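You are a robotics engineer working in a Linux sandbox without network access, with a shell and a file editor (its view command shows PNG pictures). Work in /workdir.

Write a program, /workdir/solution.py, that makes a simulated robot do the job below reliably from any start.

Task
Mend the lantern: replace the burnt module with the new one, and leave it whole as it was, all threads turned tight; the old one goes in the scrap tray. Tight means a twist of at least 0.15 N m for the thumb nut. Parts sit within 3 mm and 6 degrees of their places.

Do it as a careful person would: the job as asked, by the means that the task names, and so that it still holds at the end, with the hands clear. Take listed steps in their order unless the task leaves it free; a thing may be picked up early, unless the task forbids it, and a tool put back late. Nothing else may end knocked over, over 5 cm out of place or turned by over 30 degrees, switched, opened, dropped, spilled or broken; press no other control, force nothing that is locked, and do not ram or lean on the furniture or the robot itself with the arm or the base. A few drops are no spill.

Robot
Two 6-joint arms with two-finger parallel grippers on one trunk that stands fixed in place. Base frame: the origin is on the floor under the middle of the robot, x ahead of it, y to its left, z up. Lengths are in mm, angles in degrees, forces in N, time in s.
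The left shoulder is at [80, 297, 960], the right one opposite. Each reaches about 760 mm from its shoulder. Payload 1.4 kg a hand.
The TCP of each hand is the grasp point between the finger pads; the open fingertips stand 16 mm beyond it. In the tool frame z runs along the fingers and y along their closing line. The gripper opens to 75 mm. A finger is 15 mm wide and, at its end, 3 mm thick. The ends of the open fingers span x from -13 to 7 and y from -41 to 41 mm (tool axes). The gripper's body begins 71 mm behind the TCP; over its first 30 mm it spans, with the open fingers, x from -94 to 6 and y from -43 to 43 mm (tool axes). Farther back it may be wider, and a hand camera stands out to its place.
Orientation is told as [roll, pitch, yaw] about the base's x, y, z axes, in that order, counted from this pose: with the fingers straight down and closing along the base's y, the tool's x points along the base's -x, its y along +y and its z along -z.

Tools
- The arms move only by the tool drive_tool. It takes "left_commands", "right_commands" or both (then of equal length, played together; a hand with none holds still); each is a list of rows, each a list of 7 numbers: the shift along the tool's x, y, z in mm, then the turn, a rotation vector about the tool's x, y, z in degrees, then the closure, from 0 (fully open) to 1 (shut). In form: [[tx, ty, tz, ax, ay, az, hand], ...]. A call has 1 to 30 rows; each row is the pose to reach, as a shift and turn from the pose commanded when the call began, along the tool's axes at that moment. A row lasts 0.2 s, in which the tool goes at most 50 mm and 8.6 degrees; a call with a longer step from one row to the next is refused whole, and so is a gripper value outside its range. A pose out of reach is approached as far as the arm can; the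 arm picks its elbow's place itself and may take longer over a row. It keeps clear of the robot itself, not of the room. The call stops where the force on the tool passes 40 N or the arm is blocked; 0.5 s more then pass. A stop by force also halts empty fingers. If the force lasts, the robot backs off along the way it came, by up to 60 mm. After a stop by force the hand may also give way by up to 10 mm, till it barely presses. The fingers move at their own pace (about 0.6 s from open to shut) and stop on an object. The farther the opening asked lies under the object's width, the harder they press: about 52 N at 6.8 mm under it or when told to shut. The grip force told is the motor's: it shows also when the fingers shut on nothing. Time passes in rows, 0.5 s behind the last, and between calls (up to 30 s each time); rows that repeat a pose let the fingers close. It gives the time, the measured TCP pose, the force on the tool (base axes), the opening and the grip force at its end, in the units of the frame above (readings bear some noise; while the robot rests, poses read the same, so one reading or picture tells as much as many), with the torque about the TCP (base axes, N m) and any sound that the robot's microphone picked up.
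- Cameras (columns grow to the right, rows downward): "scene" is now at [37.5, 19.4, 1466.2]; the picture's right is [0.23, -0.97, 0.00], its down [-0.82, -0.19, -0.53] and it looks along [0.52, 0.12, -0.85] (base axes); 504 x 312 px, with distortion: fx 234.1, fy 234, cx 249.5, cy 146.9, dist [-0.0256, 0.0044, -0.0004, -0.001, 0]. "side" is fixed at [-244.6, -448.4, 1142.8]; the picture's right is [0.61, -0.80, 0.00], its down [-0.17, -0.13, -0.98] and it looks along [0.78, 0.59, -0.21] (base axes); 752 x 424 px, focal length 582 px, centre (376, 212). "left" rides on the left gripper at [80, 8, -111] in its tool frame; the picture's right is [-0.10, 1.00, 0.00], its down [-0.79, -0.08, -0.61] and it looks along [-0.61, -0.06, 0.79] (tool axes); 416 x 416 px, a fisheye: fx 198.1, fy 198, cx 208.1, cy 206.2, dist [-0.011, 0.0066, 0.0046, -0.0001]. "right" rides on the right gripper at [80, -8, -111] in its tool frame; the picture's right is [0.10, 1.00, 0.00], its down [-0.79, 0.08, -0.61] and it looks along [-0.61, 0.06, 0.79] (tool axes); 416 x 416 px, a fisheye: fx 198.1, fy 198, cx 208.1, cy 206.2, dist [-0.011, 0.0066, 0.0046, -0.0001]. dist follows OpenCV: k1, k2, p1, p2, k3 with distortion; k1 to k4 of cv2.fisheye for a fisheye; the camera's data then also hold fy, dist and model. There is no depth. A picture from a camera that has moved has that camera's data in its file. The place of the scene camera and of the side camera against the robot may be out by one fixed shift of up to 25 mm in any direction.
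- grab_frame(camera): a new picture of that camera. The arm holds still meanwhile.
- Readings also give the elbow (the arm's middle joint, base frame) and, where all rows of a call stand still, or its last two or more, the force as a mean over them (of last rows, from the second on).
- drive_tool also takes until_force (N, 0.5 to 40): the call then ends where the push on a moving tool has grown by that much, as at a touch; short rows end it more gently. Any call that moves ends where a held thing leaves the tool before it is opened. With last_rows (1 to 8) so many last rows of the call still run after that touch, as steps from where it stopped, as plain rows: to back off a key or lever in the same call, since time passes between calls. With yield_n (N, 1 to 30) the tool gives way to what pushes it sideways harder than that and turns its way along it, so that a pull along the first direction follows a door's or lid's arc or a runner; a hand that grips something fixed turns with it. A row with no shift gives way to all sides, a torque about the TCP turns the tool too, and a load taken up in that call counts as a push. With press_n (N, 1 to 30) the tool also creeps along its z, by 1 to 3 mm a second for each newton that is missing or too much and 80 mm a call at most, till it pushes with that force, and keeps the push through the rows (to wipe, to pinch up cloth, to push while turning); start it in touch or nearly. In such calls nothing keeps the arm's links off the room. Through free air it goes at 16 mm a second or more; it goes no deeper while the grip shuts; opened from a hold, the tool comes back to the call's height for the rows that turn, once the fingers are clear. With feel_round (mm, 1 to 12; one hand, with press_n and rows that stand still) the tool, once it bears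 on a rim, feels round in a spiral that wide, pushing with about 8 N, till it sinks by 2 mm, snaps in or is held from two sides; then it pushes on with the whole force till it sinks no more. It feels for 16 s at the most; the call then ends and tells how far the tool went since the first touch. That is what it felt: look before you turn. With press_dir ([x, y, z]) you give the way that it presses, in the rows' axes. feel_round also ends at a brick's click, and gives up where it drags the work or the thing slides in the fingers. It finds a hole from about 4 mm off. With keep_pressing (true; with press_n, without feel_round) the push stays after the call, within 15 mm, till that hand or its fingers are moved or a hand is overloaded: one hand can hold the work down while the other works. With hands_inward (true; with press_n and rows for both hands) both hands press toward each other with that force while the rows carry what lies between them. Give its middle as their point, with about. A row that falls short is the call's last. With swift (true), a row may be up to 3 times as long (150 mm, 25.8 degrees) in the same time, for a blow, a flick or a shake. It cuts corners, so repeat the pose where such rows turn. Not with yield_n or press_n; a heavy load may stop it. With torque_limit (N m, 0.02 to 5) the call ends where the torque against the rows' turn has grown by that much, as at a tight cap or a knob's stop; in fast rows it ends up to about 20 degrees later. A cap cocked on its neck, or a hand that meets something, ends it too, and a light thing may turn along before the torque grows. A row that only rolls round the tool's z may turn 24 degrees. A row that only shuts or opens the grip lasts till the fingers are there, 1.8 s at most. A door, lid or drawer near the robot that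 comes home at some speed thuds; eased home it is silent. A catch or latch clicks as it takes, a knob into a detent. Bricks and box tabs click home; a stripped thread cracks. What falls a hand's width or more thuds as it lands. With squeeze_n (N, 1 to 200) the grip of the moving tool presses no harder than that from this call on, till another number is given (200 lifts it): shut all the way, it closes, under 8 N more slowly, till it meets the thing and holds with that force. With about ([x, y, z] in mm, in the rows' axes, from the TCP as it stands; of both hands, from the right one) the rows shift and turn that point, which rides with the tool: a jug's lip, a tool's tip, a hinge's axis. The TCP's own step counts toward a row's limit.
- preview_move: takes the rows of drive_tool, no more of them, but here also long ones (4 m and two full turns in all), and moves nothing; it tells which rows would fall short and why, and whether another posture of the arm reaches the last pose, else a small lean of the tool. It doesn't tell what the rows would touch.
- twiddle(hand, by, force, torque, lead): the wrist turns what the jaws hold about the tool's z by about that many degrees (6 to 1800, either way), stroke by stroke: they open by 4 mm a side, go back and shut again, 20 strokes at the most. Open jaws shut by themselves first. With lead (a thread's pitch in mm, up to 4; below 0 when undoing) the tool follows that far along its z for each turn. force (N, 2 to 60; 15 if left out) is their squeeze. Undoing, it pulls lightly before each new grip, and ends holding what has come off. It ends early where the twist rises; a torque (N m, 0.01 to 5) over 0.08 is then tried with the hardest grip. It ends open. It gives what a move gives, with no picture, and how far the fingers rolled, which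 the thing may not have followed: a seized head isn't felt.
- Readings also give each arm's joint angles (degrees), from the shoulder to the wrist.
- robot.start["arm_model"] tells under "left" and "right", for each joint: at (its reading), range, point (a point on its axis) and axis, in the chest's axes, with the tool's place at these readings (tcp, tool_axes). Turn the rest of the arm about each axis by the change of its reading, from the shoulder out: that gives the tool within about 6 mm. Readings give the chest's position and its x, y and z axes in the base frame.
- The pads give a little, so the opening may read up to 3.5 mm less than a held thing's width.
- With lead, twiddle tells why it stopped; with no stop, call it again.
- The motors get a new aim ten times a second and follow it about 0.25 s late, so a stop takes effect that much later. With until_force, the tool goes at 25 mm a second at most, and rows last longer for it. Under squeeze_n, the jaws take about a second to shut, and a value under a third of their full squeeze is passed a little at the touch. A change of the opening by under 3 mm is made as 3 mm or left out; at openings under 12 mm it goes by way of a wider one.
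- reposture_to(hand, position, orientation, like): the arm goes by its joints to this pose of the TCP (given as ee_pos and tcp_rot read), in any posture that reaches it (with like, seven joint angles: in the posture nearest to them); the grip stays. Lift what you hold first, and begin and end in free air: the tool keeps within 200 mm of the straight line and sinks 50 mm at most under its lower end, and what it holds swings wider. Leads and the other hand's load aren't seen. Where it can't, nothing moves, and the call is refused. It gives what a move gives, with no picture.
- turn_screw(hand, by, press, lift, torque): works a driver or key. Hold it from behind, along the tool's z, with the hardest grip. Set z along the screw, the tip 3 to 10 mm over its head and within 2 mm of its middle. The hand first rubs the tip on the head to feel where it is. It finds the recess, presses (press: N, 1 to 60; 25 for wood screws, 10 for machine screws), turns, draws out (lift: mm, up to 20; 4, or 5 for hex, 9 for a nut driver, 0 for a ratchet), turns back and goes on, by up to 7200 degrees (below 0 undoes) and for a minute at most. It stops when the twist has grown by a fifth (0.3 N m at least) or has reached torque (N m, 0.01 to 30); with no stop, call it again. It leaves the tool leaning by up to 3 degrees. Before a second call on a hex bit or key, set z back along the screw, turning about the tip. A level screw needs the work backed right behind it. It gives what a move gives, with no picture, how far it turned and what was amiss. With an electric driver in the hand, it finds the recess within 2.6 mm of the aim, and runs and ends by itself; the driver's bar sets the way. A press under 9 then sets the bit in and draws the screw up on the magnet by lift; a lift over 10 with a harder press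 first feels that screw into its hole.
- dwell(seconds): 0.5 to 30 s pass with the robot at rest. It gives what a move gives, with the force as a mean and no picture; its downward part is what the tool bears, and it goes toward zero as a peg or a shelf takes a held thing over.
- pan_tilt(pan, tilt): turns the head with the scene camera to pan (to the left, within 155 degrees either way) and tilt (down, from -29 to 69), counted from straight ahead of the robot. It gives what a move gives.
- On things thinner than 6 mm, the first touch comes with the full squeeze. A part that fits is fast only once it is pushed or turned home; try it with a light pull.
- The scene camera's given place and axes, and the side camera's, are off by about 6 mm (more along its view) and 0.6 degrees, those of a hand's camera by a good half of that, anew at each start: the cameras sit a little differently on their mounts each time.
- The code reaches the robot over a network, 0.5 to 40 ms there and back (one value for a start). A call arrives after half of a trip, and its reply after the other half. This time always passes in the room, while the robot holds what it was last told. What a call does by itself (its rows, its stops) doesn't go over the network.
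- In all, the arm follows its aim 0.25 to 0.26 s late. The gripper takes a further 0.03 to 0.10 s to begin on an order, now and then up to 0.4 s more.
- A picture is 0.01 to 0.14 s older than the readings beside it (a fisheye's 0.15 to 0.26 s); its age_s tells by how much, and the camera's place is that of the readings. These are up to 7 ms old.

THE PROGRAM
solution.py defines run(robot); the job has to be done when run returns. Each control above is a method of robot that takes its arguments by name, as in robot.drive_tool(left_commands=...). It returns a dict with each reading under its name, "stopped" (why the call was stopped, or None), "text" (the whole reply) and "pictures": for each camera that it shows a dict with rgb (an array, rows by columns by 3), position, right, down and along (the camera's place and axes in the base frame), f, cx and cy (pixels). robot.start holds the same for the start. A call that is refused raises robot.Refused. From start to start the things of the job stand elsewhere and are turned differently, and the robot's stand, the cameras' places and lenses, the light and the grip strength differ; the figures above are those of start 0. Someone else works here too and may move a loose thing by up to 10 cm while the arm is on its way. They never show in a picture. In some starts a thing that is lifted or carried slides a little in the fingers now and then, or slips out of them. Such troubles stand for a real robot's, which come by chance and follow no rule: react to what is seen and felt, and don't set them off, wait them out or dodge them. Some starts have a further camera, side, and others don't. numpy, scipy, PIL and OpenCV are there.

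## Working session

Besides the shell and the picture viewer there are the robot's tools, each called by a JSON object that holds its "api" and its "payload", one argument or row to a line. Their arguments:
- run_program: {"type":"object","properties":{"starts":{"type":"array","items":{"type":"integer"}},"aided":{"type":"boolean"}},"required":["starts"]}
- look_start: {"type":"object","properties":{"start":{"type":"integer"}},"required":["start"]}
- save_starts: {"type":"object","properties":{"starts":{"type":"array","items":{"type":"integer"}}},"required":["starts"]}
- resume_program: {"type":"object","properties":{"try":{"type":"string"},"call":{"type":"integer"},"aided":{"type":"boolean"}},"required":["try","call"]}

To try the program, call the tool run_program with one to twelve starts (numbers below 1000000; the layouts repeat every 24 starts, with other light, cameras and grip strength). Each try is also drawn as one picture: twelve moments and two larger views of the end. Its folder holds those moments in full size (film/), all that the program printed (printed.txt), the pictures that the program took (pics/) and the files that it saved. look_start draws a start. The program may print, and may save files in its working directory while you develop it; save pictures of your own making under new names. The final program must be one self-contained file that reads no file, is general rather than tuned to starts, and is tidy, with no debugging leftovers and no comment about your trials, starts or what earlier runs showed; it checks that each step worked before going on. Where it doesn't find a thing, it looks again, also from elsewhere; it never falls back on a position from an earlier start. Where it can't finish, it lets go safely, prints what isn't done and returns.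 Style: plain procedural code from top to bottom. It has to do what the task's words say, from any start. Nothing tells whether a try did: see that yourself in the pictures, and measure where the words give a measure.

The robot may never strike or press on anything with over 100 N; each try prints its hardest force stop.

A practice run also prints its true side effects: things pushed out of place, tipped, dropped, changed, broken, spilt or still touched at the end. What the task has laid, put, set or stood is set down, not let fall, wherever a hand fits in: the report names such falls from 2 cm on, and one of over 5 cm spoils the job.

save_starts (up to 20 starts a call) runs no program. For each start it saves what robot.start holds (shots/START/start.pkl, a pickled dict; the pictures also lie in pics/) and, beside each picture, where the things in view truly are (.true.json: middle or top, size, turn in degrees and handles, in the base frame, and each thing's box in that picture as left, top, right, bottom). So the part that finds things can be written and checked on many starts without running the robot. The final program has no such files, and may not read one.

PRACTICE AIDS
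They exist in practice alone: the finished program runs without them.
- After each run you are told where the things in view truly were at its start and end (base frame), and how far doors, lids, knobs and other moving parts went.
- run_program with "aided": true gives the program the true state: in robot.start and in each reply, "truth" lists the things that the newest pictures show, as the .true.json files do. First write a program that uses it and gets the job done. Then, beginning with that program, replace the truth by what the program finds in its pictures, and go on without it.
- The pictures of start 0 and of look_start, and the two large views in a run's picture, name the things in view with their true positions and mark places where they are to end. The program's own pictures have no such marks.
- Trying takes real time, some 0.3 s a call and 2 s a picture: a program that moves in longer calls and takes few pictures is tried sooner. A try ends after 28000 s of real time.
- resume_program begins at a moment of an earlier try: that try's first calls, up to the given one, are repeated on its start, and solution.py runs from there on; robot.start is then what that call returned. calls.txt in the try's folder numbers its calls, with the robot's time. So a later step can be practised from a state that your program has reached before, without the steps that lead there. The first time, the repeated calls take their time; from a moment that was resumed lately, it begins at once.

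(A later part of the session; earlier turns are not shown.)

```bash
cd /workdir; cat src/c_cam.py src/d_see.py
```

```text
# ---------------------------------------------------------------- pictures

def camera_place(raw):
    return pose(raw["position"], squared(np.column_stack([raw["right"], raw["down"], raw["along"]])))


def develop(raw):
    """A picture with its lens, and maps that tell how far each pixel is of a colour."""
    rgb = cv2.GaussianBlur(raw["rgb"].astype(np.float32), (0, 0), 0.6)
    pic = Box(rgb=rgb, raw=raw["rgb"], focal=np.array([raw["f"], raw.get("fy", raw["f"])]), centre=np.array([raw["cx"], raw["cy"]]),
              lens=np.array(raw.get("dist", np.zeros(5))), fisheye=raw.get("model") == "fisheye",
              place=camera_place(raw))
    r, g, b = np.moveaxis(rgb, 2, 0)
    total = r + g + b + 12
    pic.green = ramp((g - r) / total, 0.04, 0.10)
    warm = ramp((r - g) / total, 0.07, 0.15) * ramp(total, 90, 130)
    pic.orange = warm * ramp((g - b) / total, 0.03, 0.08)
    pic.red = ramp((r - g) / total, 0.15, 0.25) * ramp((g - b) / total, 0.08, 0.04)
    pic.level = np.median(g[pic.green > 0.9]) if (pic.green > 0.9).any() else 130.0
    pic.dark = ramp(np.maximum(r, g) / pic.level, 0.85, 0.65) * (1 - pic.green) * (1 - warm)
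    pic.coloured = np.maximum(pic.green, warm)
    pic.grey = (1 - pic.coloured) * (1 - pic.dark)
    pic.not_grey = 1 - pic.grey
    pic.pale = ramp(rgb.min(2) / pic.level, 0.58, 1.3)
    pic.yellow = (np.minimum(r, g) - b) / total
    lines = cv2.morphologyEx(rgb.min(2) / pic.level, cv2.MORPH_TOPHAT, np.ones((7, 7), np.uint8))
    pic.glass = cv2.dilate(ramp(lines, 0.06, 0.25), np.ones((3, 3), np.uint8))
    pic.hidden = np.zeros_like(total)
    pic.not_pale, pic.not_orange, pic.not_green = 1 - pic.pale, 1 - pic.orange, 1 - pic.green
    return pic


def project(pic, points):
    """Pixels of points in the camera's frame."""
    x, y, z, k = points[..., 0], points[..., 1], points[..., 2], pic.lens
    if pic.fisheye:
        radius = np.hypot(x, y) + 1e-9
        angle = np.arctan2(radius, z)
        s = angle * angle
        scale = angle * (1 + s * (k[0] + s * (k[1] + s * (k[2] + s * k[3])))) / radius
        u, v = x * scale, y * scale
    else:
        x, y = x / np.maximum(z, 1), y / np.maximum(z, 1)
        s = np.minimum(x * x + y * y, 4)
        scale = 1 + s * (k[0] + s * (k[1] + s * k[4]))
        u = x * scale + 2 * k[2] * x * y + k[3] * (s + 2 * x * x)
        v = y * scale + k[2] * (s + 2 * y * y) + 2 * k[3] * x * y
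    return np.stack([u, v], -1) * pic.focal + pic.centre


def sample(image, pixels):
    grid = np.atleast_2d(pixels).astype(np.float32)
    grid = grid[None] if grid.ndim == 2 else grid
    values = cv2.remap(image, grid[..., 0], grid[..., 1], cv2.INTER_LINEAR, borderMode=cv2.BORDER_CONSTANT)
    return values[0] if np.ndim(pixels) < 3 else values


def paint(pic, pixels, grow=0):
    mask = np.zeros(pic.rgb.shape[:2], np.uint8)
    polygon = [np.round(np.clip(pixels, -2000, 2000) * 8).astype(np.int32)]
    cv2.fillPoly(mask, polygon, 1, shift=3)
    if grow:
        cv2.polylines(mask, polygon, True, 1, 2 * grow, shift=3)
    return mask.astype(np.float32)


def outline(pic, T, solid):
    """Points along the silhouette of a convex solid, their pixels and their outward normals."""
    points = put(T, solid)
    ahead = points.mean(0) / np.linalg.norm(points.mean(0))
    across = np.cross([0, 1, 0], ahead)
    across /= np.linalg.norm(across)
    flat = np.column_stack([points @ across, points @ np.cross(ahead, across)]) / np.maximum(points @ ahead, 1)[:, None]
    hull = cv2.convexHull((flat * 1000).astype(np.float32), returnPoints=False)[:, 0]
    hull = np.r_[hull, hull[0]]
    length = np.r_[0, np.cumsum(np.linalg.norm(np.diff(project(pic, points[hull]), axis=0), axis=1) + 1e-6)]
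    marks = np.linspace(0, length[-1], int(np.clip(length[-1] / 2.5, 24, 300)), endpoint=False)
    rim = np.column_stack([np.interp(marks, length, solid[hull, i]) for i in range(3)])
    pixels = project(pic, put(T, rim))
    return rim, pixels, normals_of(np.roll(pixels, -1, 0) - np.roll(pixels, 1, 0))


def normals_of(tangents):
    return np.column_stack([tangents[:, 1], -tangents[:, 0]]) / (np.linalg.norm(tangents, axis=1)[:, None] + 1e-9)


def find_edges(pic, pixels, normals, inside, outside, reach):
    """Along each normal, the place where the one colour gives way to the other, and its trust."""
    along = np.arange(-reach - 3, reach + 3.01, 0.5)
    grid = pixels[:, None] + along[None, :, None] * normals[:, None]
    colour, count = sample(pic.rgb, grid), len(along) - 12
    match = sample(inside, grid)[:, 1:1 + count] * sample(outside, grid)[:, 11:11 + count]
    slope = np.linalg.norm(colour[:, 8:8 + count] - colour[:, 4:4 + count], axis=2)
    best = (match * slope / (1 + (along[6:-6] / (reach + 1)) ** 2)).argmax(1)
    each = np.arange(len(pixels))
    window = colour[each[:, None], best[:, None] + np.arange(13)]
    beyond = window[:, 10:].mean(1)
    contrast = window[:, :3].mean(1) - beyond
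    share = np.einsum("ijk,ik->ij", window - beyond[:, None], contrast) / ((contrast ** 2).sum(1)[:, None] + 1e-6)
    fine = 0.5 * (share[:, 3:10].sum(1) - 3.5)
    trust = match[each, best] * ramp(np.linalg.norm(contrast, axis=1), 8, 22) * (np.abs(fine) < 1.2)
    return pixels + (along[6 + best] + fine)[:, None] * normals, trust


def find_ridges(pic, pixels, normals, reach):
    """Along each normal, the middle of a thin pale line, and its trust."""
    along = np.arange(-reach - 4, reach + 4.01, 0.5)
    shade = sample(pic.rgb.min(2) / pic.level, pixels[:, None] + along[None, :, None] * normals[:, None])
    core = (shade[:, 6:-10] + shade[:, 8:-8] + shade[:, 10:-6]) / 3
    height = core - np.maximum(shade[:, :-16], shade[:, 16:])
    best = (height / (1 + (along[8:-8] / (reach + 1)) ** 2)).argmax(1)
    each = np.arange(len(pixels))
    window = shade[each[:, None], best[:, None] + np.arange(17)]
    window = np.maximum(window - window[:, 8:9] + 0.6 * np.abs(height[each, best])[:, None], 0)[:, 2:-2]
    fine = 0.5 * (window @ np.arange(-6, 7)) / (window.sum(1) + 1e-6)
    return pixels + (along[8 + best] + fine)[:, None] * normals, ramp(height[each, best], 0.06, 0.2)


def fit_edges(pic, place_of, measure, spread, reaches):
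    """Fits the numbers x so that the model at place_of(x) lies on the picture's edges.

    measure(T, reach) gives model points, edge pixels, normals and trust; spread is the covariance of x before the fit.
    """
    x, prior = np.zeros(len(spread)), np.linalg.inv(spread)
    for reach in reaches:
        points, edges, normals, trust = measure(place_of(x), reach)

        def misses(values):
            return ((project(pic, put(place_of(values), points)) - edges) * normals).sum(1)

        slopes = np.column_stack([(misses(x + 0.01 * unit) - misses(x - 0.01 * unit)) / 0.02 for unit in np.eye(len(x))])
        for width in (reach, reach / 3, reach / 4):
            miss = misses(x)
            weight = 2 * trust / (1 + (miss / width) ** 2)
            normal = slopes.T @ (slopes * weight[:, None]) + prior
            x = x - np.linalg.solve(normal, slopes.T @ (weight * miss) + prior @ x)
    miss = misses(x)
    return Box(x=x, T=place_of(x), support=float((trust * (np.abs(miss) < 0.8)).sum()), count=len(miss),
               rms=float(np.sqrt((weight * miss ** 2).sum() / (weight.sum() + 1e-9))), spread=np.linalg.inv(normal))


def solid_edges(pic, T, faces, reach):
    """Edges of solids given as (points, colour inside, colour outside), the nearer ones last."""
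    cover, found = pic.hidden, []
    for solid, inside, outside in reversed(faces):
        rim, pixels, normals = outline(pic, T, solid)
        shown = sample(cover, pixels) < 0.5
        if inside == "glass":
            edges, trust = find_ridges(pic, pixels, normals, reach)
        else:
            edges, trust = find_edges(pic, pixels, normals, getattr(pic, inside), getattr(pic, outside), reach)
            cover = np.maximum(cover, paint(pic, pixels, 2))
        found.append((rim, edges, normals, trust * shown))
    return [np.concatenate(column) for column in zip(*found)]


def finger_edge(width):
    """Points along both fingers' outlines in the tool's frame, and the way the outline runs there."""
    counts = [10, 8, 4, 2, 2, 10, 14, 5]
    points = np.vstack([a + np.outer((np.arange(n) + 0.5) / n, b - a) for a, b, n in zip(FINGER, FINGER[1:], counts)])
    ways = np.repeat(np.diff(FINGER, axis=0), counts, 0)
    points, mirror = points + [0, width / 2, 0], np.array([1, -1, 1])
    return np.vstack([points, points * mirror]), np.vstack([ways, -ways * mirror])


def finger_mask(pic, arm, width):
    """Where the gripper hides the room in its own camera."""
    seen = inv(arm.mount)
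    mask = paint(pic, project(pic, put(seen, GRIPPER_EDGE)), 2)
    for side in (1, -1):
        rim = np.vstack([[-70, 0, -50], FINGER, [5, 30, -70], [5, 0, -75]]) + [0, width / 2, 0]
        mask = np.maximum(mask, paint(pic, project(pic, put(seen, rim * [1, side, 1])), 2))
    return mask


def look(job, arm):
    """A picture from the hand's camera, with the tool's pose as far as it is known."""
    reply = job.robot.grab_frame(camera=arm.side)
    pic = develop(reply["pictures"][arm.side])
    pic.tool, pic.width = true_pose(job, arm), opening(job, arm)
    if pic.width > 70 and arm.mounted < 85:
        fit = fit_mount(arm, pic)
        say('  MOUNT', arm.side, fit.x, fit.support, fit.rms)  #dbg
        if fit.support > max(arm.mounted, 50):
            arm.mount, arm.mounted = inv(fit.T), fit.support
    pic.place = pic.tool @ arm.mount
    pic.hidden = finger_mask(pic, arm, pic.width)
    keep(job, arm, reply, pic)  #dbg
    return pic


def fit_mount(arm, pic):
    """Finds how the camera sits on the hand from the outline of the open fingers."""
    points, ways = finger_edge(pic.width)
    nominal = arm.mount[:3, :3]
    place = np.array([80, 8 if arm.side == "left" else -8, -111.3])

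    def measure(T, reach):
        pixels = project(pic, put(T, points))
        normals = normals_of(project(pic, put(T, points + 0.01 * ways)) - pixels)
        edges, trust = find_edges(pic, pixels, normals, pic.dark, pic.coloured, reach)
        return points, edges, normals, trust

    return fit_edges(pic, lambda x: inv(pose(place + x[:3], turn(x[3:]) @ nominal)), measure,
                     np.diag([4, 4, 4, 0.3, 0.3, 0.3]) ** 2, (14, 9, 6, 4, 3, 2))


# ---------------------------------------------------------------- the things
# Each thing's frame stands at the middle of its foot.

BASE = [(prism([(7.3, 62.2, 36.25, 24.8), (43.4, 62.2, 36.25, 24.8), (46, 60.4, 34.4, 23)]), "orange", "green")]
SEAT = [(lathe([(46, 24.8), (50.4, 24.8), (52, 23.3)]), "dark", "orange")]
ROD_TIPS = [(lathe([(117.5, 2.5), (128, 2.5)], (x, 0)), "pale", "coloured") for x in RODS]
HOOD = [(prism([(8.3, 61.2, 29.25, 22.5), (11.1, 61.2, 29.25, 22.5)]), "orange", "green")]
NUT = [(lathe([(5, 12.1), (15, 12.1)]), "dark", "coloured")]
GLOBE = [(lathe([(0.5, 27.7)]), "glass", "green"), (lathe([(64, 27.7)]), "glass", "green")]
REFLECTOR = [(lathe([(8, 23.3), (16, 9)]), "pale", "not_pale")]
MODULE = [(lathe([(0, 20), (11, 20)]), "grey", "not_grey"), (lathe([(30, 7), (40, 7)]), "grey", "not_grey")]
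BURNT = [(lathe([(0, 20), (11, 20)]), "not_green", "green")]
TRAY = [(prism([(1, 59, 49, 8), (26, 60, 50, 8)]), "not_green", "green")]


def placed(faces, T):
    return [(put(T, solid), inside, outside) for solid, inside, outside in faces]


def make_thing(name, faces, size, enough, grip=0, across=0, wide=FULL_OPENING, seat=(0, 0), entry=0):
    """size: half length, half width, height. enough: edge points that show it. grip: the TCP's height over its foot.

    across: the opening that holds it. wide: the opening that passes it. seat: x and z of its place in the lantern.
    entry: the height in the lantern at which it meets what guides it.
    """
    return Box(name=name, faces=faces, size=size, enough=enough, grip=grip, across=across, wide=wide, entry=entry,
               seat=pose([seat[0], 0, seat[1]]), round=size[0] == size[1], pose=None, held=None, seen_by=None,
               fitted=seat[1] > 0, colour=None, lost=False, undone=0.0, misses=0, tight=True)


def make_things(job):
    job.lantern = make_thing("lantern", [], (62, 36, 135), 45, 126, 57.3)
    job.tray = make_thing("scrap tray", TRAY, (66, 56, 26), 55)
    job.nuts = [make_thing("thumb nut", NUT, (12, 12, 15), 16, 20, 22, 44, (x, THREAD_FOOT), 128) for x in RODS]
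    job.hood = make_thing("hood", HOOD, (61, 29, 31), 50, 22, 57.3, 75, (0, 104), 121.5)
    job.globe = make_thing("globe", GLOBE, (28.5, 28.5, 64), 35, 54, 56, 75, (0, 46), 74)
    job.reflector = make_thing("reflector", REFLECTOR, (23, 23, 16), 25, 18, 45, 62, (0, 63), 92)
    job.burnt = make_thing("burnt module", BURNT, (20, 20, 40), 20, 34, 13, 36, (0, 52), 60)
    job.module = make_thing("new module", MODULE, (20, 20, 40), 22, 34, 13, 36, (0, 52), 60)
    job.module.fitted, job.tray.colour = False, "red"
    job.things = [job.lantern, job.tray, *job.nuts, job.hood, job.globe, job.reflector, job.burnt, job.module]
    dress_lantern(job)


def dress_lantern(job):
    """Sets the lantern's model to the parts that are on it."""
    faces = list(BASE)
    if job.hood.fitted:
        faces += placed(HOOD, job.hood.seat)
    elif not job.reflector.fitted:
        faces += SEAT
    for nut, tip in zip(job.nuts, ROD_TIPS):
        faces += placed(NUT, nut.seat) if nut.fitted else [tip]
    job.lantern.faces = faces


# ---------------------------------------------------------------- finding things

def likeness(pic, thing, T, shifts):
    """How well the picture shows the thing, from 0 to 1, at each of some small shifts from T."""
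    camera, nearer, score, total = inv(pic.place), [], 0, 0
    for solid, inside, _ in reversed(thing.faces):
        rim, pixels, normals = outline(pic, camera @ T, solid)
        weight, few = len(rim), slice(None, None, len(rim) // 30 + 1)
        shown = [all(cv2.pointPolygonTest(other, pixel, True) < -2 for other in nearer) for pixel in pixels[few].tolist()]
        nearer.append(pixels.astype(np.float32))
        rim, normals, colour = rim[few][shown], normals[few][shown], getattr(pic, thing.colour or inside)
        if len(rim):
            pixels, within = (project(pic, put(camera, put(T, points) + shifts[:, None]))
                              for points in (rim, 0.75 * rim + 0.25 * solid.mean(0)))
            depth, height = (0, 5) if inside == "glass" else (1.7, 2.2)
            match = sample(colour, pixels - depth * normals) * (1 - sample(pic.hidden, pixels))
            match *= sample(pic.green if thing.round else 1 - colour, pixels + height * normals)
            filled = 1 if inside == "glass" else sample(colour, within).mean(1)
            score, total = score + weight * np.mean(shown) * match.mean(1) * filled, total + weight * np.mean(shown)
    return score / total


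def search(pic, thing, around, within, count=4):
    """The poses on the bench, near a place, at which the picture best shows the thing."""
    camera, found = inv(pic.place), []
    step = 2.0 * np.linalg.norm(put(camera, [*around, BENCH])) / pic.focal[0]
    marks = np.arange(-50 + step / 2, 50 + step / 2, step)
    shifts = np.array([(x, y, 0) for x in marks for y in marks])
    tiles = np.arange(-round(within / 100), round(within / 100) + 1) * 100
    for tile in (around + np.array([x, y]) for x in tiles for y in tiles):
        if put(camera, [*tile, BENCH])[2] > 50:
            for yaw in [0] if thing.round else range(0, 180, 10):
                score = likeness(pic, thing, upright(*tile, BENCH, yaw), shifts)
                found.append((score.max(), upright(*(tile + shifts[score.argmax(), :2]), BENCH, yaw)))
    best = []
    for score, T in sorted(found, key=lambda item: -item[0]):
        if score > 0.1 and len(best) < count and all(apart(T, other) > 1.5 * thing.size[1] + 10 for _, other in best):
            best.append((score, T))
    return best


def apart(A, B):
    return float(np.linalg.norm(A[:2, 3] - B[:2, 3]))


def sight(job, arm, thing, pic=None, stray=0.5, guesses=()):
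    """Looks at a thing that stands on the bench, and corrects its place and the arm's joint offsets together.

    stray tells how far (mm, degrees) it may be from where it was, or from the best of some guesses at its pose.
    """
    pic = pic or look(job, arm)
    spread = arm.spread.copy()
    spread[:6, :6] += np.diag(0.04 ** 2 + 0.25 ** 2 * np.minimum(arm.travel / 15, 1))
    if guesses or arm.watched is not thing or thing.seen_by is not arm:
        spread[6:], spread[:, 6:], stray = 0, 0, max(stray, 5)
    spread[6:, 6:] += np.eye(3) * stray ** 2
    q = true_joints(job, arm)

    def fit_from(start):
        return fit_edges(pic, lambda x: inv(forward(arm, q + x[:6]) @ arm.mount) @ start @ upright(x[6], x[7], 0, x[8]),
                         lambda T, reach: solid_edges(pic, T, thing.faces, reach), spread, (12, 7, 4, 2.5))

    start, fit = max(((start, fit_from(start)) for start in guesses or [thing.pose]), key=lambda pair: pair[1].support)
    seen(job, arm, thing, pic, fit, start)  #dbg
    if fit.support < thing.enough * (0.5 if arm.load else 1):
        return False
    arm.offset, arm.spread, arm.travel, arm.watched = arm.offset + fit.x[:6], fit.spread, np.zeros(6), thing
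    turned = stripe_turn(pic, fit.T) + fit.x[8] if thing is job.module else 0 if thing.round else fit.x[8]
    thing.pose, thing.seen_by = start @ upright(fit.x[6], fit.x[7], 0, turned), arm
    return True


def sight_held(job, arm, pic, slip):
    """Finds how the load sits between the fingers; slip is how far (mm, degrees) it is likely to have shifted."""
    part, from_camera = arm.load, inv(arm.mount)
    fit, slid = (fit_edges(pic, lambda x: from_camera @ pose(x[:3], turn(x[3:])) @ part.held,
                           lambda T, reach: solid_edges(pic, T, part.faces, reach),
                           np.diag([shift, 0.4, shift, 0.3, min(shift, 2), 0.4]) ** 2, reaches)
                 for shift, reaches in ((slip, (6, 4, 2.5)), (4, (11, 7, 4, 2.5))))
    if slid.support > 1.4 * fit.support + 6:
        say('SLID', part.name, fit.support, slid.support, slid.x)  #dbg
        fit = slid
    seen_held(job, arm, part, pic, fit)  #dbg
    if fit.support >= part.enough / 2 and (part is not job.globe or np.linalg.norm(fit.x[:3]) > GLASS_DOUBT):
        part.held = arm.mount @ fit.T
    for solid, inside, _ in part.faces:
        if inside != "glass":
            pic.hidden = np.maximum(pic.hidden, paint(pic, outline(pic, from_camera @ part.held, solid)[1], 2))


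def candidates(job, pic, thing, around, within):
    """The likely poses of a thing in a picture, best first, on parts of the bench where nothing else stands."""
    found = [(score, T) for score, T in search(pic, thing, around, within, 8) if score > 0.22
             and T[0, 3] > PLATE_FRONT + 20 and on_map(job.room, T[:3, 3]) > 0
             and all(beside(other, T[:3, 3]) > 0 or other.lost for other in standing(job, [thing]))]
    say('  SEARCH', thing.name, [(round(float(score), 2), T[:2, 3].round(), round(yellowness(pic, T), 2)) for score, T in found])  #dbg
    if thing is job.module:
        found = [(score, T) for score, T in found if yellowness(pic, T) > 0.05]
    return [T for _, T in found[:3]]


def yellowness(pic, T):
    """How yellow the picture is where a new module at T would show its strips."""
    points = put(inv(pic.place) @ T, [(x, y, z) for x in (-6, 0, 6) for y in (-6, 0, 6) for z in (18, 24, 30)])
    return float(np.percentile(sample(pic.yellow * pic.not_green * pic.not_orange, project(pic, points)), 85))


def spot(job, arm, thing, stray=0.5):
    """Sights a thing, and seeks it round about if it is not where it was thought to be."""
    pic, last = look(job, arm), thing.pose
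    if stray < 10 and sight(job, arm, thing, pic, stray):
        return True
    for T in candidates(job, pic, thing, last[:2, 3], 100):
        turns = [0] if thing.round else [wrap(yaw_of(T) + quarter - yaw_of(last), 180) for quarter in (0, 90)]
        if sight(job, arm, thing, pic, 20, [upright(*T[:3, 3], yaw_of(last) + turned) for turned in turns]):
            return True
    return False


def stripe_turn(pic, T):
    """By how much the module at T is turned, up to quarter turns: its pin holes lie under the gaps between its strips."""
    offsets = np.radians(np.arange(-54, 55, 3.0))
    angles = offsets + np.radians(bearing(inv(T)[:3, 3]))
    points = np.array([np.column_stack([7 * np.cos(angles), 7 * np.sin(angles), np.full(len(angles), z)]) for z in range(16, 31, 2)])
    yellow = sample(pic.yellow, project(pic, put(T, points))).mean(0)
    waves = np.column_stack([np.cos(4 * angles), np.sin(4 * angles), np.ones(len(angles)), offsets ** 2])
    return bearing(-np.linalg.lstsq(waves, yellow, rcond=None)[0]) / 4


def plan_view(pic, image, z=BENCH):
    """A picture's map of the level z: one cell for each point of GRID."""
    points = put(inv(pic.place), np.dstack([GRID, np.full(GRID.shape[:2], z)]))
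    pixels = project(pic, points)
    pixels[points[..., 2] < 0.3 * np.linalg.norm(points, axis=2)] = -10
    return sample(image, pixels)
```

```bash
cd /workdir; cat src/e_plan.py
```

```text
# ---------------------------------------------------------------- keeping clear

def foot_points(thing):
    """Points round a thing's foot and along its middle."""
    a, b, _ = thing.size
    along = [(x, y, 0) for x in np.linspace(b - a, a - b, 3) for y in (-b, 0, b)]
    return np.vstack([prism([(0, a, b, 0.8 * b)])[::3], along])


def hand_points(width, load=None):
    """Points on the outside of the hand and its load, in the tool's frame."""
    side = np.vstack([FINGER_HULL + [0, width / 2, 0], HAND_HULL])
    return np.vstack([side, side * [1, -1, 1]] + ([put(load.held, foot_points(load))] if load else []))


def standing(job, skip=()):
    return [thing for thing in job.things if thing.pose is not None and thing.held is None and not thing.fitted
            and not any(thing is other for other in skip)]


def beside(thing, points):
    """How far points lie outside a thing, seen from above."""
    a, b, _ = thing.size
    corner = b if thing.round else 20
    beyond = np.abs(put(inv(thing.pose), points)[..., :2]) - [a - corner, b - corner]
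    return np.linalg.norm(np.maximum(beyond, 0), axis=-1) - corner


def on_map(chart, points):
    cells = np.clip(np.round((points[..., :2] - GRID[0, 0]) / CELL), 0, np.array(chart.shape) - 1).astype(int)
    return chart[cells[..., 0], cells[..., 1]]


def clearance(job, points, skip=()):
    """How near sets of points come to the things on the bench and to the plate that bears the arms."""
    gap = np.maximum(CLUTTER_RANGE - on_map(job.clutter, points), points[..., 2] - BENCH - CLUTTER_HEIGHT)
    gap = np.minimum(gap, np.maximum(points[..., 0] - PLATE_FRONT, points[..., 2] - PLATE_TOP))
    for thing in standing(job, skip):
        gap = np.minimum(gap, np.maximum(beside(thing, points), points[..., 2] - BENCH - thing.size[2]))
    return gap.min(-1)


def travel(job, arm, goal, width=None):
    """Takes the hand to a pose, no higher over the things on the way than it has to be."""
    start = true_pose(job, arm)
    path = [start] + line(arm, start, goal, 16)
    hull = hand_points(max(opening(job, arm), width or 0), arm.load)
    points, own = np.array([put(T, hull) for T in path]), np.array([T[2, 3] for T in path])
    need = np.zeros(len(path))
    for thing in standing(job):
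        under = (BENCH + thing.size[2] + 10 - points[..., 2]) * (beside(thing, points) < 22)
        need = np.maximum(need, (under.max(1) > 0) * (own + under.max(1)))
    need = np.max([np.r_[need[1:], 0], need, np.r_[0, need[:-1]]], 0)
    level = np.maximum(own, np.minimum(np.maximum.accumulate(need), np.maximum.accumulate(need[::-1])[::-1]))
    poses = [raised(T, lift) for T, lift in zip(path, level - own)]
    last = poses[0]
    rows = [last] * 2 if level[0] > own[0] + 2 else []
    for T, after in zip(poses[1:], poses[2:] + [None]):
        if after is None or np.linalg.norm(after[:3, 3] - last[:3, 3]) > 40 or np.linalg.norm(turn_of((inv(last) @ after)[:3, :3])) > 8.4:
            rows.append(T)
            last = T
    rows += ([last] * 2 + line(arm, last, goal, 20) if level[-1] > own[-1] + 2 else []) + [goal]
    whole = follow(job, arm, rows, width)
    check_load(job, arm)
    if not whole:
        raise Trouble("the arm was stopped on its way")


def holds(job, arm):
    return abs(opening(job, arm) - arm.load.across) < 3.5


def check_load(job, arm):
    if arm.load and not holds(job, arm):
        raise Trouble(f"the {arm.load.name} slipped out of the fingers")


def rest(job, arm):
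    """Draws an arm back to its side, out of the work and out of the head's view."""
    way = 50 * np.sign(arm.points[0, 1])
    if not arm.resting:
        travel(job, arm, tool_pose(round_shoulder(arm, way, 240, 1020), way))
    arm.resting = True


def other_arm(job, arm):
    return job.arms[arm is job.arms[0]]


# ---------------------------------------------------------------- choosing grips and places

def grip_on(part, yaw=0.0, lean=0.0):
    """The tool's pose in a part's frame. A leaning tool takes the lantern's hood with its fingertips at the middle."""
    grip = tool_pose([0, 0, part.grip], yaw, lean)
    return grip if part.round else pose([0, 0, -12]) @ grip @ pose([0, 0, -12])


def within_reach(arm, T, headway=HEADWAY):
    return reaches(arm, T) and reaches(arm, raised(T, headway))


def shortfall(gap, wanted):
    return np.maximum(wanted - gap, 0)


def best_grip(job, arm, part, lean=0.0, step=20):
    """The grip on a standing part that keeps the hand clearest and the wrist straightest, or None."""
    grips = [grip_on(part, yaw, lean) for yaw in range(0, 360, step if part.round else 180)]
    gaps = clearance(job, np.array([put(part.pose @ grip, hand_points(part.wide)) for grip in grips]), [part])
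    rolls = np.array([abs(roll_of(arm, part.pose @ grip)) for grip in grips])
    for i in np.argsort(rolls + 8 * shortfall(gaps, 25)):
        if rolls[i] < 112 and within_reach(arm, part.pose @ grips[i]):
            return grips[i]
    return None


def roomy_cells(job, arm, near, far, room):
    cells = GRID[::5, ::5].reshape(-1, 2)
    radius = radius_of(arm, cells)
    return cells[(radius > near) & (radius < far) & (on_map(job.room, cells) > room)]


def gap_on_way(job, part, cells):
    """How near a part's middle comes to the other things on its way from the lantern to each of some places."""
    start = job.lantern.pose[:2, 3]
    ways = start + np.linspace(0.2, 1, 9)[:, None, None] * (cells - start)
    return np.min([beside(thing, np.dstack([ways, 0 * ways[..., 0]])) for thing in standing(job, [part, job.lantern])], (0, 1))


def free_place(job, arm, part, grip, taker=None, lean=0.0):
    """A free place on the bench for a part held by this grip, which the taker reaches again at this lean."""
    taker, hand, options = taker or arm, put(grip, hand_points(part.wide)), []
    cells = roomy_cells(job, arm, 235, 640, part.size[1] + 15)
    for roll in (0, 35, -35, 70, -70):
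        places = [upright(*cell, BENCH, outward(arm, cell) + roll - tool_yaw(grip)) for cell in cells]
        feet, hands = (np.array([put(T, points) for T in places]) for points in (foot_points(part), hand))
        gap, clear, room = clearance(job, feet, [part]), clearance(job, hands, [part]), on_map(job.room, feet).min(1)
        cost = (np.linalg.norm(cells - job.lantern.pose[:2, 3], axis=1) + 0.4 * abs(roll)
                + 4 * shortfall(gap, 50) + 8 * shortfall(clear, 30) + 6 * shortfall(room, 45)
                + shortfall(400, radius_of(arm, cells)) + shortfall(400, radius_of(taker, cells))
                + part.size[0] / 30 * shortfall(gap_on_way(job, part, cells), part.size[0] + 15))
        options += [(cost[i], T) for i, T in enumerate(places) if min(gap[i], clear[i], room[i]) > 12]
    for _, T in sorted(options, key=lambda option: option[0])[:300]:
        again = tool_pose(T[:3, 3] + [0, 0, part.grip], outward(taker, T[:3, 3]), lean)
        if within_reach(arm, T @ grip, 80) and within_reach(taker, again, 80):
            return T
    raise Trouble(f"there is no free place for the {part.name}")


def tray_place(job, arm, grip):
    """A place in the scrap tray that the arm reaches with this grip, or None."""
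    way, radius = outward(arm, job.tray.pose[:3, 3]), radius_of(arm, job.tray.pose[:3, 3])
    for short in (0, 12):
        T = upright(*round_shoulder(arm, way, radius - short, BENCH + TRAY_FLOOR), way - tool_yaw(grip))
        if within_reach(arm, T @ grip):
            return T
    return None


def holding_grip(arm, T):
    """The grip on the nearer end of the hood, in the frame of a lantern at T."""
    end = np.sign(put(inv(T), arm.points[0])[0])
    return tool_pose([35 * end, 0, 110], 90 + 90 * end, HOLDING_LEAN)


def holding_path(arm, T):
    """The tool's poses on its way to hold a lantern at T."""
    grip = holding_grip(arm, T)
    return [T @ pose([out * np.sign(grip[0, 3]), 0, up]) @ grip for out, up in ((55, 75), (50, 8), (0, 0))]


def can_hold(job, T, room=20):
    path = holding_path(job.helper, T)
    hands = np.array([put(step, hand_points(FULL_OPENING)) for step in path])
    return clearance(job, hands, [job.lantern]).min() > room and reaches(job.helper, path[-1], 15 + room)


def carrying_grip(job, start, goal):
    """The arm and the grip with which the lantern can go from one pose to another, or None."""
    for lean in (0, 10, -10, 20, -20, 30, 40):
        for arm in (job.worker, job.helper):
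            for grip in (grip_on(job.lantern, yaw, lean) for yaw in (0, 180)):
                if all(abs(roll_of(arm, T @ grip)) < 114 and within_reach(arm, T @ grip) for T in (start, goal)):
                    return arm, grip
    return None


def next_stop(job, goal):
    """Where the lantern goes next: to its goal if one grip takes it there, else round on the spot."""
    start = job.lantern.pose
    for T in (goal, *(start @ upright(0, 0, 0, turned) for turned in (90, -90, 180))):
        if carrying_grip(job, start, T) and carrying_grip(job, T, goal):
            return T
    raise Trouble("the lantern is out of reach")


def work_place(job):
    """Shares out the arms, and finds a pose for the lantern at which one works freely and the other can hold it."""
    for arm in sorted(job.arms, key=lambda arm: -len(roomy_cells(job, arm, 240, 440, 40))):
        job.worker, job.helper = arm, other_arm(job, arm)
        cells = roomy_cells(job, arm, 280, 390, 70)
        gaps = np.min([beside(thing, np.c_[cells, 0 * cells[:, 0]]) for thing in standing(job, [job.lantern])], 0)
        cost = (0.25 * np.linalg.norm(cells - job.lantern.pose[:2, 3], axis=1) + np.abs(radius_of(arm, cells) - 335)
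                + 2 * shortfall(on_map(job.room, cells), 100) + 2 * shortfall(gaps, 135)
                + shortfall(580, radius_of(job.helper, cells)))
        for i in np.argsort(cost):
            for slant in (90, 80, 100, 72, 108) if gaps[i] > 90 else ():
                turned = wrap(outward(arm, cells[i]) + slant - yaw_of(job.lantern.pose), 180)
                T = upright(*cells[i], BENCH, yaw_of(job.lantern.pose) + turned)
                if can_hold(job, T) and carrying_grip(job, job.lantern.pose, T):
                    return T
    raise Trouble("there is no place to work on the lantern")


# ---------------------------------------------------------------- surveying the bench

def overview(job, pan):
    for arm in job.arms:
        rest(job, arm)
    job.reading = job.robot.pan_tilt(pan=pan, tilt=57)
    reply = job.robot.grab_frame(camera="scene")
    count_call()  #dbg
    pic = develop(reply["pictures"]["scene"])
    pic.place = pose(job.head_shift) @ pic.place
    keep(job, None, reply, pic)  #dbg
    return pic


def views(job):
    """Pictures of the whole bench: from the head, then from each hand."""
    for pan in (5, 35, -25):
        yield overview(job, pan)
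    for arm in job.arms:
        rest(job, other_arm(job, arm))
        for way in np.array([25, -15, -55]) * np.sign(arm.points[0, 1]):
            travel(job, arm, tool_pose(round_shoulder(arm, way, 370, 960), way))
            yield look(job, arm)


def inspect(job, arm, thing):
    """Looks at a thing from close by; False if it is nowhere near the place where it was thought to be."""
    rest(job, other_arm(job, arm))
    way, radius = outward(arm, thing.pose[:3, 3]), radius_of(arm, thing.pose[:3, 3])
    for lean, short in ((0, 0), (15, 15), (30, 30), (40, 60), (40, 120), (40, 180), (45, 240)):
        for height in (thing.size[2] + 70, 205):
            T = tool_pose(round_shoulder(arm, way, max(radius - short, 240), BENCH + height), way, lean)
            if reaches(arm, T) and clearance(job, put(T, hand_points(FULL_OPENING))) > 10:
                travel(job, arm, T, FULL_OPENING)
                return spot(job, arm, thing, 25)
    return False


def nearer_arm(job, thing):
    return min(job.arms, key=lambda arm: radius_of(arm, thing.pose[:3, 3]))


def locate(job, thing, pictures):
    """Finds a thing anywhere on the bench, and makes sure of it by a close look; returns its pose in the picture."""
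    last = thing.pose
    for pic in pictures:
        for T in candidates(job, pic, thing, np.array([500, 50]), 400):
            turned = 0 if last is None else 180 * round(wrap(yaw_of(last) - yaw_of(T)) / 180)
            thing.pose, thing.lost = T @ upright(0, 0, 0, turned), last is not None
            if inspect(job, nearer_arm(job, thing), thing):
                thing.lost = False
                return T
            thing.pose = last
    raise Trouble(f"the {thing.name} was not found")


def chart_bench(job, pic):
    """Maps how much bare bench lies round each point, and how near it is to things that are not part of the job."""
    bare = pic.green
    for thing in standing(job):
        a, b, height = thing.size
        hull = prism([(z, a, b, 0.6 * b) for z in (0, height)])
        bare = np.maximum(bare, paint(pic, outline(pic, inv(pic.place) @ thing.pose, hull)[1], 3))
    bare = cv2.medianBlur((plan_view(pic, bare) > 0.5).astype(np.uint8), 3)
    bare[[0, -1]], bare[:, [0, -1]] = 0, 0
    job.room = CELL * cv2.distanceTransform(bare, cv2.DIST_L2, 5)
    harmless = bare | (np.cumsum(bare, 0) == 0)
    job.clutter = shortfall(CELL * cv2.distanceTransform(harmless, cv2.DIST_L2, 5), CLUTTER_RANGE)


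def survey(job):
    """Finds the lantern, the tray and the new module, and the free part of the bench."""
    for arm in job.arms:
        place = true_pose(job, arm)[:3, 3]
        way = outward(arm, place)
        move(job, arm, tool_pose(round_shoulder(arm, way, min(radius_of(arm, place), 370), max(place[2], 950)), way))
    pic = overview(job, 5)
    seen_at = locate(job, job.lantern, chain([pic], views(job)))
    if apart(job.lantern.pose, seen_at) < 50:
        job.head_shift = (job.lantern.pose - seen_at)[:3, 3]
        pic.place = pose(job.head_shift) @ pic.place
    for thing in (job.tray, job.module):
        locate(job, thing, chain([pic], views(job)))
    chart_bench(job, overview(job, 5))
```

```bash
cd /workdir; cat src/f_handle.py
```

```text
# ---------------------------------------------------------------- taking and setting down

def miss_of(job, arm, goal):
    return apart(true_pose(job, arm), goal)


def near(A, B, distance=20, angle=10):
    return apart(A, B) < distance and abs(wrap(yaw_of(A) - yaw_of(B))) < angle


def close_on(job, arm, part, place):
    """Shuts the fingers on a part that stands at a place; False if they do not find it there."""
    set_grip(job, arm, part.across - (SQUEEZE if part is not job.lantern else 2 * SQUEEZE))
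    if abs(opening(job, arm) - part.across) > 3.5:
        return False
    part.held, arm.load = inv(true_pose(job, arm)) @ place, part
    part.held[1, 3], part.fitted = 0, False
    dress_lantern(job)
    return True


def let_go(job, arm, width):
    set_grip(job, arm, width)
    if arm.load:
        arm.load.held, arm.load, arm.weight = None, None, 0.0


def rise(job, arm, height, step=20):
    move(job, arm, raised(true_pose(job, arm), height), step=step)
    check_load(job, arm)


def rise_to(job, arm, height, step=20):
    rise(job, arm, max(BENCH + height - true_pose(job, arm)[2, 3], 0), step)


def reach_for(job, arm, guide, grip, over):
    """Lowers the open fingers round a part, steered by the sight of the guide; grip is the tool's pose in its frame."""
    for height, tolerance in ((over, 3.0), (0, 1.5)):
        for _ in range(3):
            before = guide.pose
            lower(job, arm, raised(guide.pose @ grip, height))
            blocked = (true_pose(job, arm) - raised(guide.pose @ grip, height))[2, 3] > 8
            if blocked or not sight(job, arm, guide) or not near(before, guide.pose):
                return False
            if miss_of(job, arm, guide.pose @ grip) < tolerance:
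                break
    return miss_of(job, arm, guide.pose @ grip) < 4


def in_sight(job, arm, thing, stray=3):
    """Looks at a thing again and finds it anew if need be; False if it is no longer where it was."""
    before = thing.pose
    if spot(job, arm, thing, stray):
        return near(before, thing.pose)
    if arm.load:
        raise Trouble(f"the {thing.name} is out of sight")
    locate(job, thing, views(job))
    return False


def grasp(job, arm, part, grip, guide=None):
    """Takes hold of a part on the bench, or on its guide, the lantern; False if the grip has to be chosen anew."""
    seat, guide = (part.seat, guide) if guide else (np.eye(4), part)
    grip, over = seat @ grip, part.size[2] + 24 - part.grip
    rest(job, other_arm(job, arm))
    travel(job, arm, raised(guide.pose @ grip, max(over, guide.size[2] - grip[2, 3]) + 27), part.wide)
    if in_sight(job, arm, guide) and (part.fitted or within_reach(arm, guide.pose @ grip, HEADWAY / 2)):
        if reach_for(job, arm, guide, grip, over) and close_on(job, arm, part, guide.pose @ seat):
            return True
        let_go(job, arm, part.wide)
        rise_to(job, arm, guide.size[2] + 27)
    return False


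def lift(job, arm, height):
    """Lifts the load gently till its foot is at this height, and looks how it sits in the fingers."""
    rise(job, arm, 12, 4)
    rise_to(job, arm, height + arm.load.grip, 15)
    sight_held(job, arm, look(job, arm), 1.5)


def pick_up(job, arm, part, lean=0.0, step=20):
    """Takes a part from the bench; False if this arm does not reach it."""
    for _ in range(6):
        grip = best_grip(job, arm, part, lean, step)
        if grip is None:
            return False
        if grasp(job, arm, part, grip):
            lift(job, arm, 20)
            return True
    raise Trouble(f"the {part.name} could not be picked up")


def set_down(job, arm, T):
    """Stands the load at T, lets go and lifts the hand clear."""
    part = arm.load
    travel(job, arm, raised(T @ inv(part.held), 14))
    move(job, arm, raised(T @ inv(part.held), -3), step=5)
    if arm.weight:
        follow(job, arm, [raised(T @ inv(part.held), -3)] * 4, weight=0)
    check_load(job, arm)
    place = true_pose(job, arm) @ part.held
    part.pose, part.seen_by = upright(*place[:2, 3], T[2, 3], yaw_of(place)), None
    let_go(job, arm, part.wide)
    rise_to(job, arm, part.size[2] + 40)


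def park(job, arm, taker=None, lean=0.0):
    """Stands the load on a free part of the bench, within the taker's reach at this lean."""
    part = arm.load
    set_down(job, arm, free_place(job, arm, part, inv(part.held), taker, lean))
    in_sight(job, arm, part)


def fetch(job, part, lean=0.0, step=20):
    """Gets a part into the worker's hand, by way of a nearer place if it stands too far off."""
    for _ in range(3):
        if pick_up(job, job.worker, part, lean, step):
            return
        for arm, slant in bearers(job):
            if pick_up(job, arm, part, slant):
                park(job, arm, job.worker, lean)
                break
    raise Trouble(f"the {part.name} is out of reach")


def bearers(job):
    return [(arm, lean) for lean in (0, 20, 30, 40, 45, 50) for arm in (job.worker, job.helper)]


def carry_lantern(job, choose_place):
    """Carries the lantern by its hood, just clear of the bench."""
    for _ in range(6):
        goal = choose_place(job)
        stop = next_stop(job, goal)
        arm, grip = carrying_grip(job, job.lantern.pose, stop)
        if grasp(job, arm, job.lantern, grip):
            job.home = job.lantern.pose if job.home is None else job.home
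            follow(job, arm, [true_pose(job, arm)] * 4, weight=LANTERN_WEIGHT)
            rise(job, arm, 14, 5)
            set_down(job, arm, stop)
            in_sight(job, arm, job.lantern)
            if near(job.lantern.pose, goal, 25):
                return
    raise Trouble("the lantern could not be moved")


# ---------------------------------------------------------------- taking out and putting in

def handiest(job, grips):
    """Of some poses of the tool in the lantern's frame, the index of the one that rolls the wrist least."""
    return int(np.argmin([abs(roll_of(job.worker, job.lantern.pose @ grip)) for grip in grips]))


def take_out(job, part, lean=0.0):
    """Lifts a part out of the lantern, with the fingers clear of the rods."""
    for _ in range(4):
        grips = [grip_on(part, yaw, lean) for yaw in (0, 180)]
        if grasp(job, job.worker, part, grips[handiest(job, grips)], job.lantern):
            return lift(job, job.worker, OVER_RODS)
    raise Trouble(f"the {part.name} could not be taken out")


def watch(job, arm, stray=0.5, slip=0.2):
    """The pose of the load in the lantern's frame, from one picture of both."""
    check_load(job, arm)
    pic = look(job, arm)
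    sight_held(job, arm, pic, slip)
    if not sight(job, arm, job.lantern, pic, stray) and not spot(job, arm, job.lantern, 10):
        raise Trouble("the lantern is out of sight")
    T = inv(job.lantern.pose) @ true_pose(job, arm) @ arm.load.held
    if arm.load is job.module and T[2, 3] > job.module.entry + 18:
        job.module.held = job.module.held @ upright(0, 0, 0, 0.6 * stripe_turn(pic, inv(arm.mount) @ job.module.held))
    say('     PART in L', T[:3, 3].round(2), 'yaw', yaw_of(T), 'tilt', T[:2, 2] * 57.3); now(job, *NAMES[arm.load.name])  #dbg
    return T


def load_at(job, arm, height, yaw, aim=(0, 0, 0)):
    """The tool's pose with the load at a height over its place in the lantern."""
    return job.lantern.pose @ upright(arm.load.seat[0, 3] + aim[0], aim[1], height, yaw + aim[2]) @ inv(arm.load.held)


def wiggle(job, arm, T, radius, twist):
    """Circles round a pose, turning to and fro."""
    phases = np.radians(np.arange(1, 17) * 45.0)
    sizes = np.minimum(np.arange(1, 17) / 6, 1)
    path = [pose(T[:3, 3] + size * radius * np.array([np.cos(phase), np.sin(phase), 0]),
                 turn([0, 0, size * twist * np.sin(2 * phase)]) @ T[:3, :3]) for phase, size in zip(phases, sizes)]
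    follow(job, arm, path + [T, T])


def jitter_of(job, dip):
    """The shift and turn from the aim at which a dip is tried, as the sight may be a little out."""
    keyed = job.worker.load is job.module
    radius = min(dip * (0.1 * (dip > 3) if keyed else 0.3 * (dip > 1)), 1.5)
    return np.array([radius * np.cos(2.4 * dip), radius * np.sin(2.4 * dip), keyed * TRIAL_TURNS[dip % len(TRIAL_TURNS)]])


def fit_in(job, arm, yaw, dips):
    """Lowers the load into its place, correcting by sight after each miss; True once it is down."""
    part, aim = arm.load, np.zeros(3)
    home = part.seat[2, 3]
    lower(job, arm, load_at(job, arm, part.entry + 6, yaw))
    watch(job, arm)
    for dip in dips:
        jitter = jitter_of(job, dip)
        lower(job, arm, load_at(job, arm, part.entry + 1, yaw, aim + jitter), 5)
        T = watch(job, arm)
        if T[2, 3] < part.entry - 2.5:
            move(job, arm, load_at(job, arm, home - 2, yaw, aim + jitter), step=4)
            T = watch(job, arm)
            if T[2, 3] > home + SEATED and part not in job.nuts:
                say('WIGGLE')  #dbg
                wiggle(job, arm, load_at(job, arm, T[2, 3] - 6, yaw + jitter[2]), 3, 2)
                T = watch(job, arm)
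            if apart(T, part.seat) < 4 if part in job.nuts else T[2, 3] < home + SEATED:
                return True
        aim = np.clip(aim + 0.7 * (jitter - [*(T - part.seat)[:2, 3], wrap(yaw_of(T) - yaw)]), -3, 3)
    return False


def put_in(job, yaws):
    """Brings the load to its place in the lantern, trying these turns of it one after the other."""
    arm = job.worker
    travel(job, arm, load_at(job, arm, OVER_RODS, yaws[0], (0, 0 if arm.load.round else 70, 0)))
    watch(job, arm, 3, 1.5)
    for dips in (range(4), range(4, 9), range(9, 13), range(13, 18)):
        for yaw in yaws:
            move(job, arm, load_at(job, arm, min(arm.load.entry + 25, OVER_RODS), yaw), step=15)
            watch(job, arm, 0.5, 1)
            if fit_in(job, arm, yaw, dips):
                return
            rise(job, arm, 15, 8)
    raise Trouble(f"the {arm.load.name} did not go in")


def leave_fitted(job):
    part = job.worker.load
    let_go(job, job.worker, part.wide)
    part.fitted = True
    dress_lantern(job)


def refit(job, part):
    """Fits a part from the bench. The module's pins go in at every second one of the gaps between its strips."""
    keyed = part is job.module
    if part.fitted:
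        return
    fetch(job, part, MODULE_LEAN if keyed else 0, 90 if keyed else 180)
    grip, yaws = inv(part.held), []
    for yaw in (0, 90) if keyed else (0,):
        grips = [upright(0, 0, 0, yaw + half) @ grip for half in (0, 180)]
        as_it_was = not keyed and abs(roll_of(job.worker, job.lantern.pose @ grips[0])) < 112
        yaws.append(yaw + (0 if as_it_was else 180 * handiest(job, grips)))
    put_in(job, yaws)
    leave_fitted(job)
    rise_to(job, job.worker, 165)
    in_sight(job, job.worker, job.lantern)


def scrap(job):
    """Stands the burnt module in the tray, by way of a place on the bench if the tray is beyond this grip's reach."""
    part = job.burnt
    for _ in range(6):
        arm = next((arm for arm in job.arms if arm.load), None)
        place = arm and tray_place(job, arm, inv(part.held))
        if place is not None:
            travel(job, arm, raised(place @ inv(part.held), 45))
            if in_sight(job, arm, job.tray, 5) and tray_place(job, arm, inv(part.held)) is not None:
                set_down(job, arm, tray_place(job, arm, inv(part.held)))
                if in_tray(job, arm):
                    return
                locate(job, part, views(job))
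            continue
        ways = [(taker, lean) for taker, lean in bearers(job) if tray_place(job, taker, grip_on(part, 0, lean)) is not None]
        if not ways:
            break
        if arm:
            park(job, arm, *ways[0])
        if not pick_up(job, ways[0][0], part, ways[0][1]):
            fetch(job, part)
    raise Trouble("the burnt module could not be put into the tray")


def in_tray(job, arm):
    """Whether the hand's camera shows something on the tray's red floor where the burnt module was stood."""
    pic = look(job, arm)
    disc = put(inv(pic.place) @ job.burnt.pose, lathe([(11, 12)]))
    say('  INTRAY', beside(job.tray, job.burnt.pose[:3, 3]), sample(pic.red, project(pic, disc)).mean())  #dbg
    job.scrapped = beside(job.tray, job.burnt.pose[:3, 3]) < -10 and sample(pic.red, project(pic, disc)).mean() < 0.6
    return job.scrapped
```

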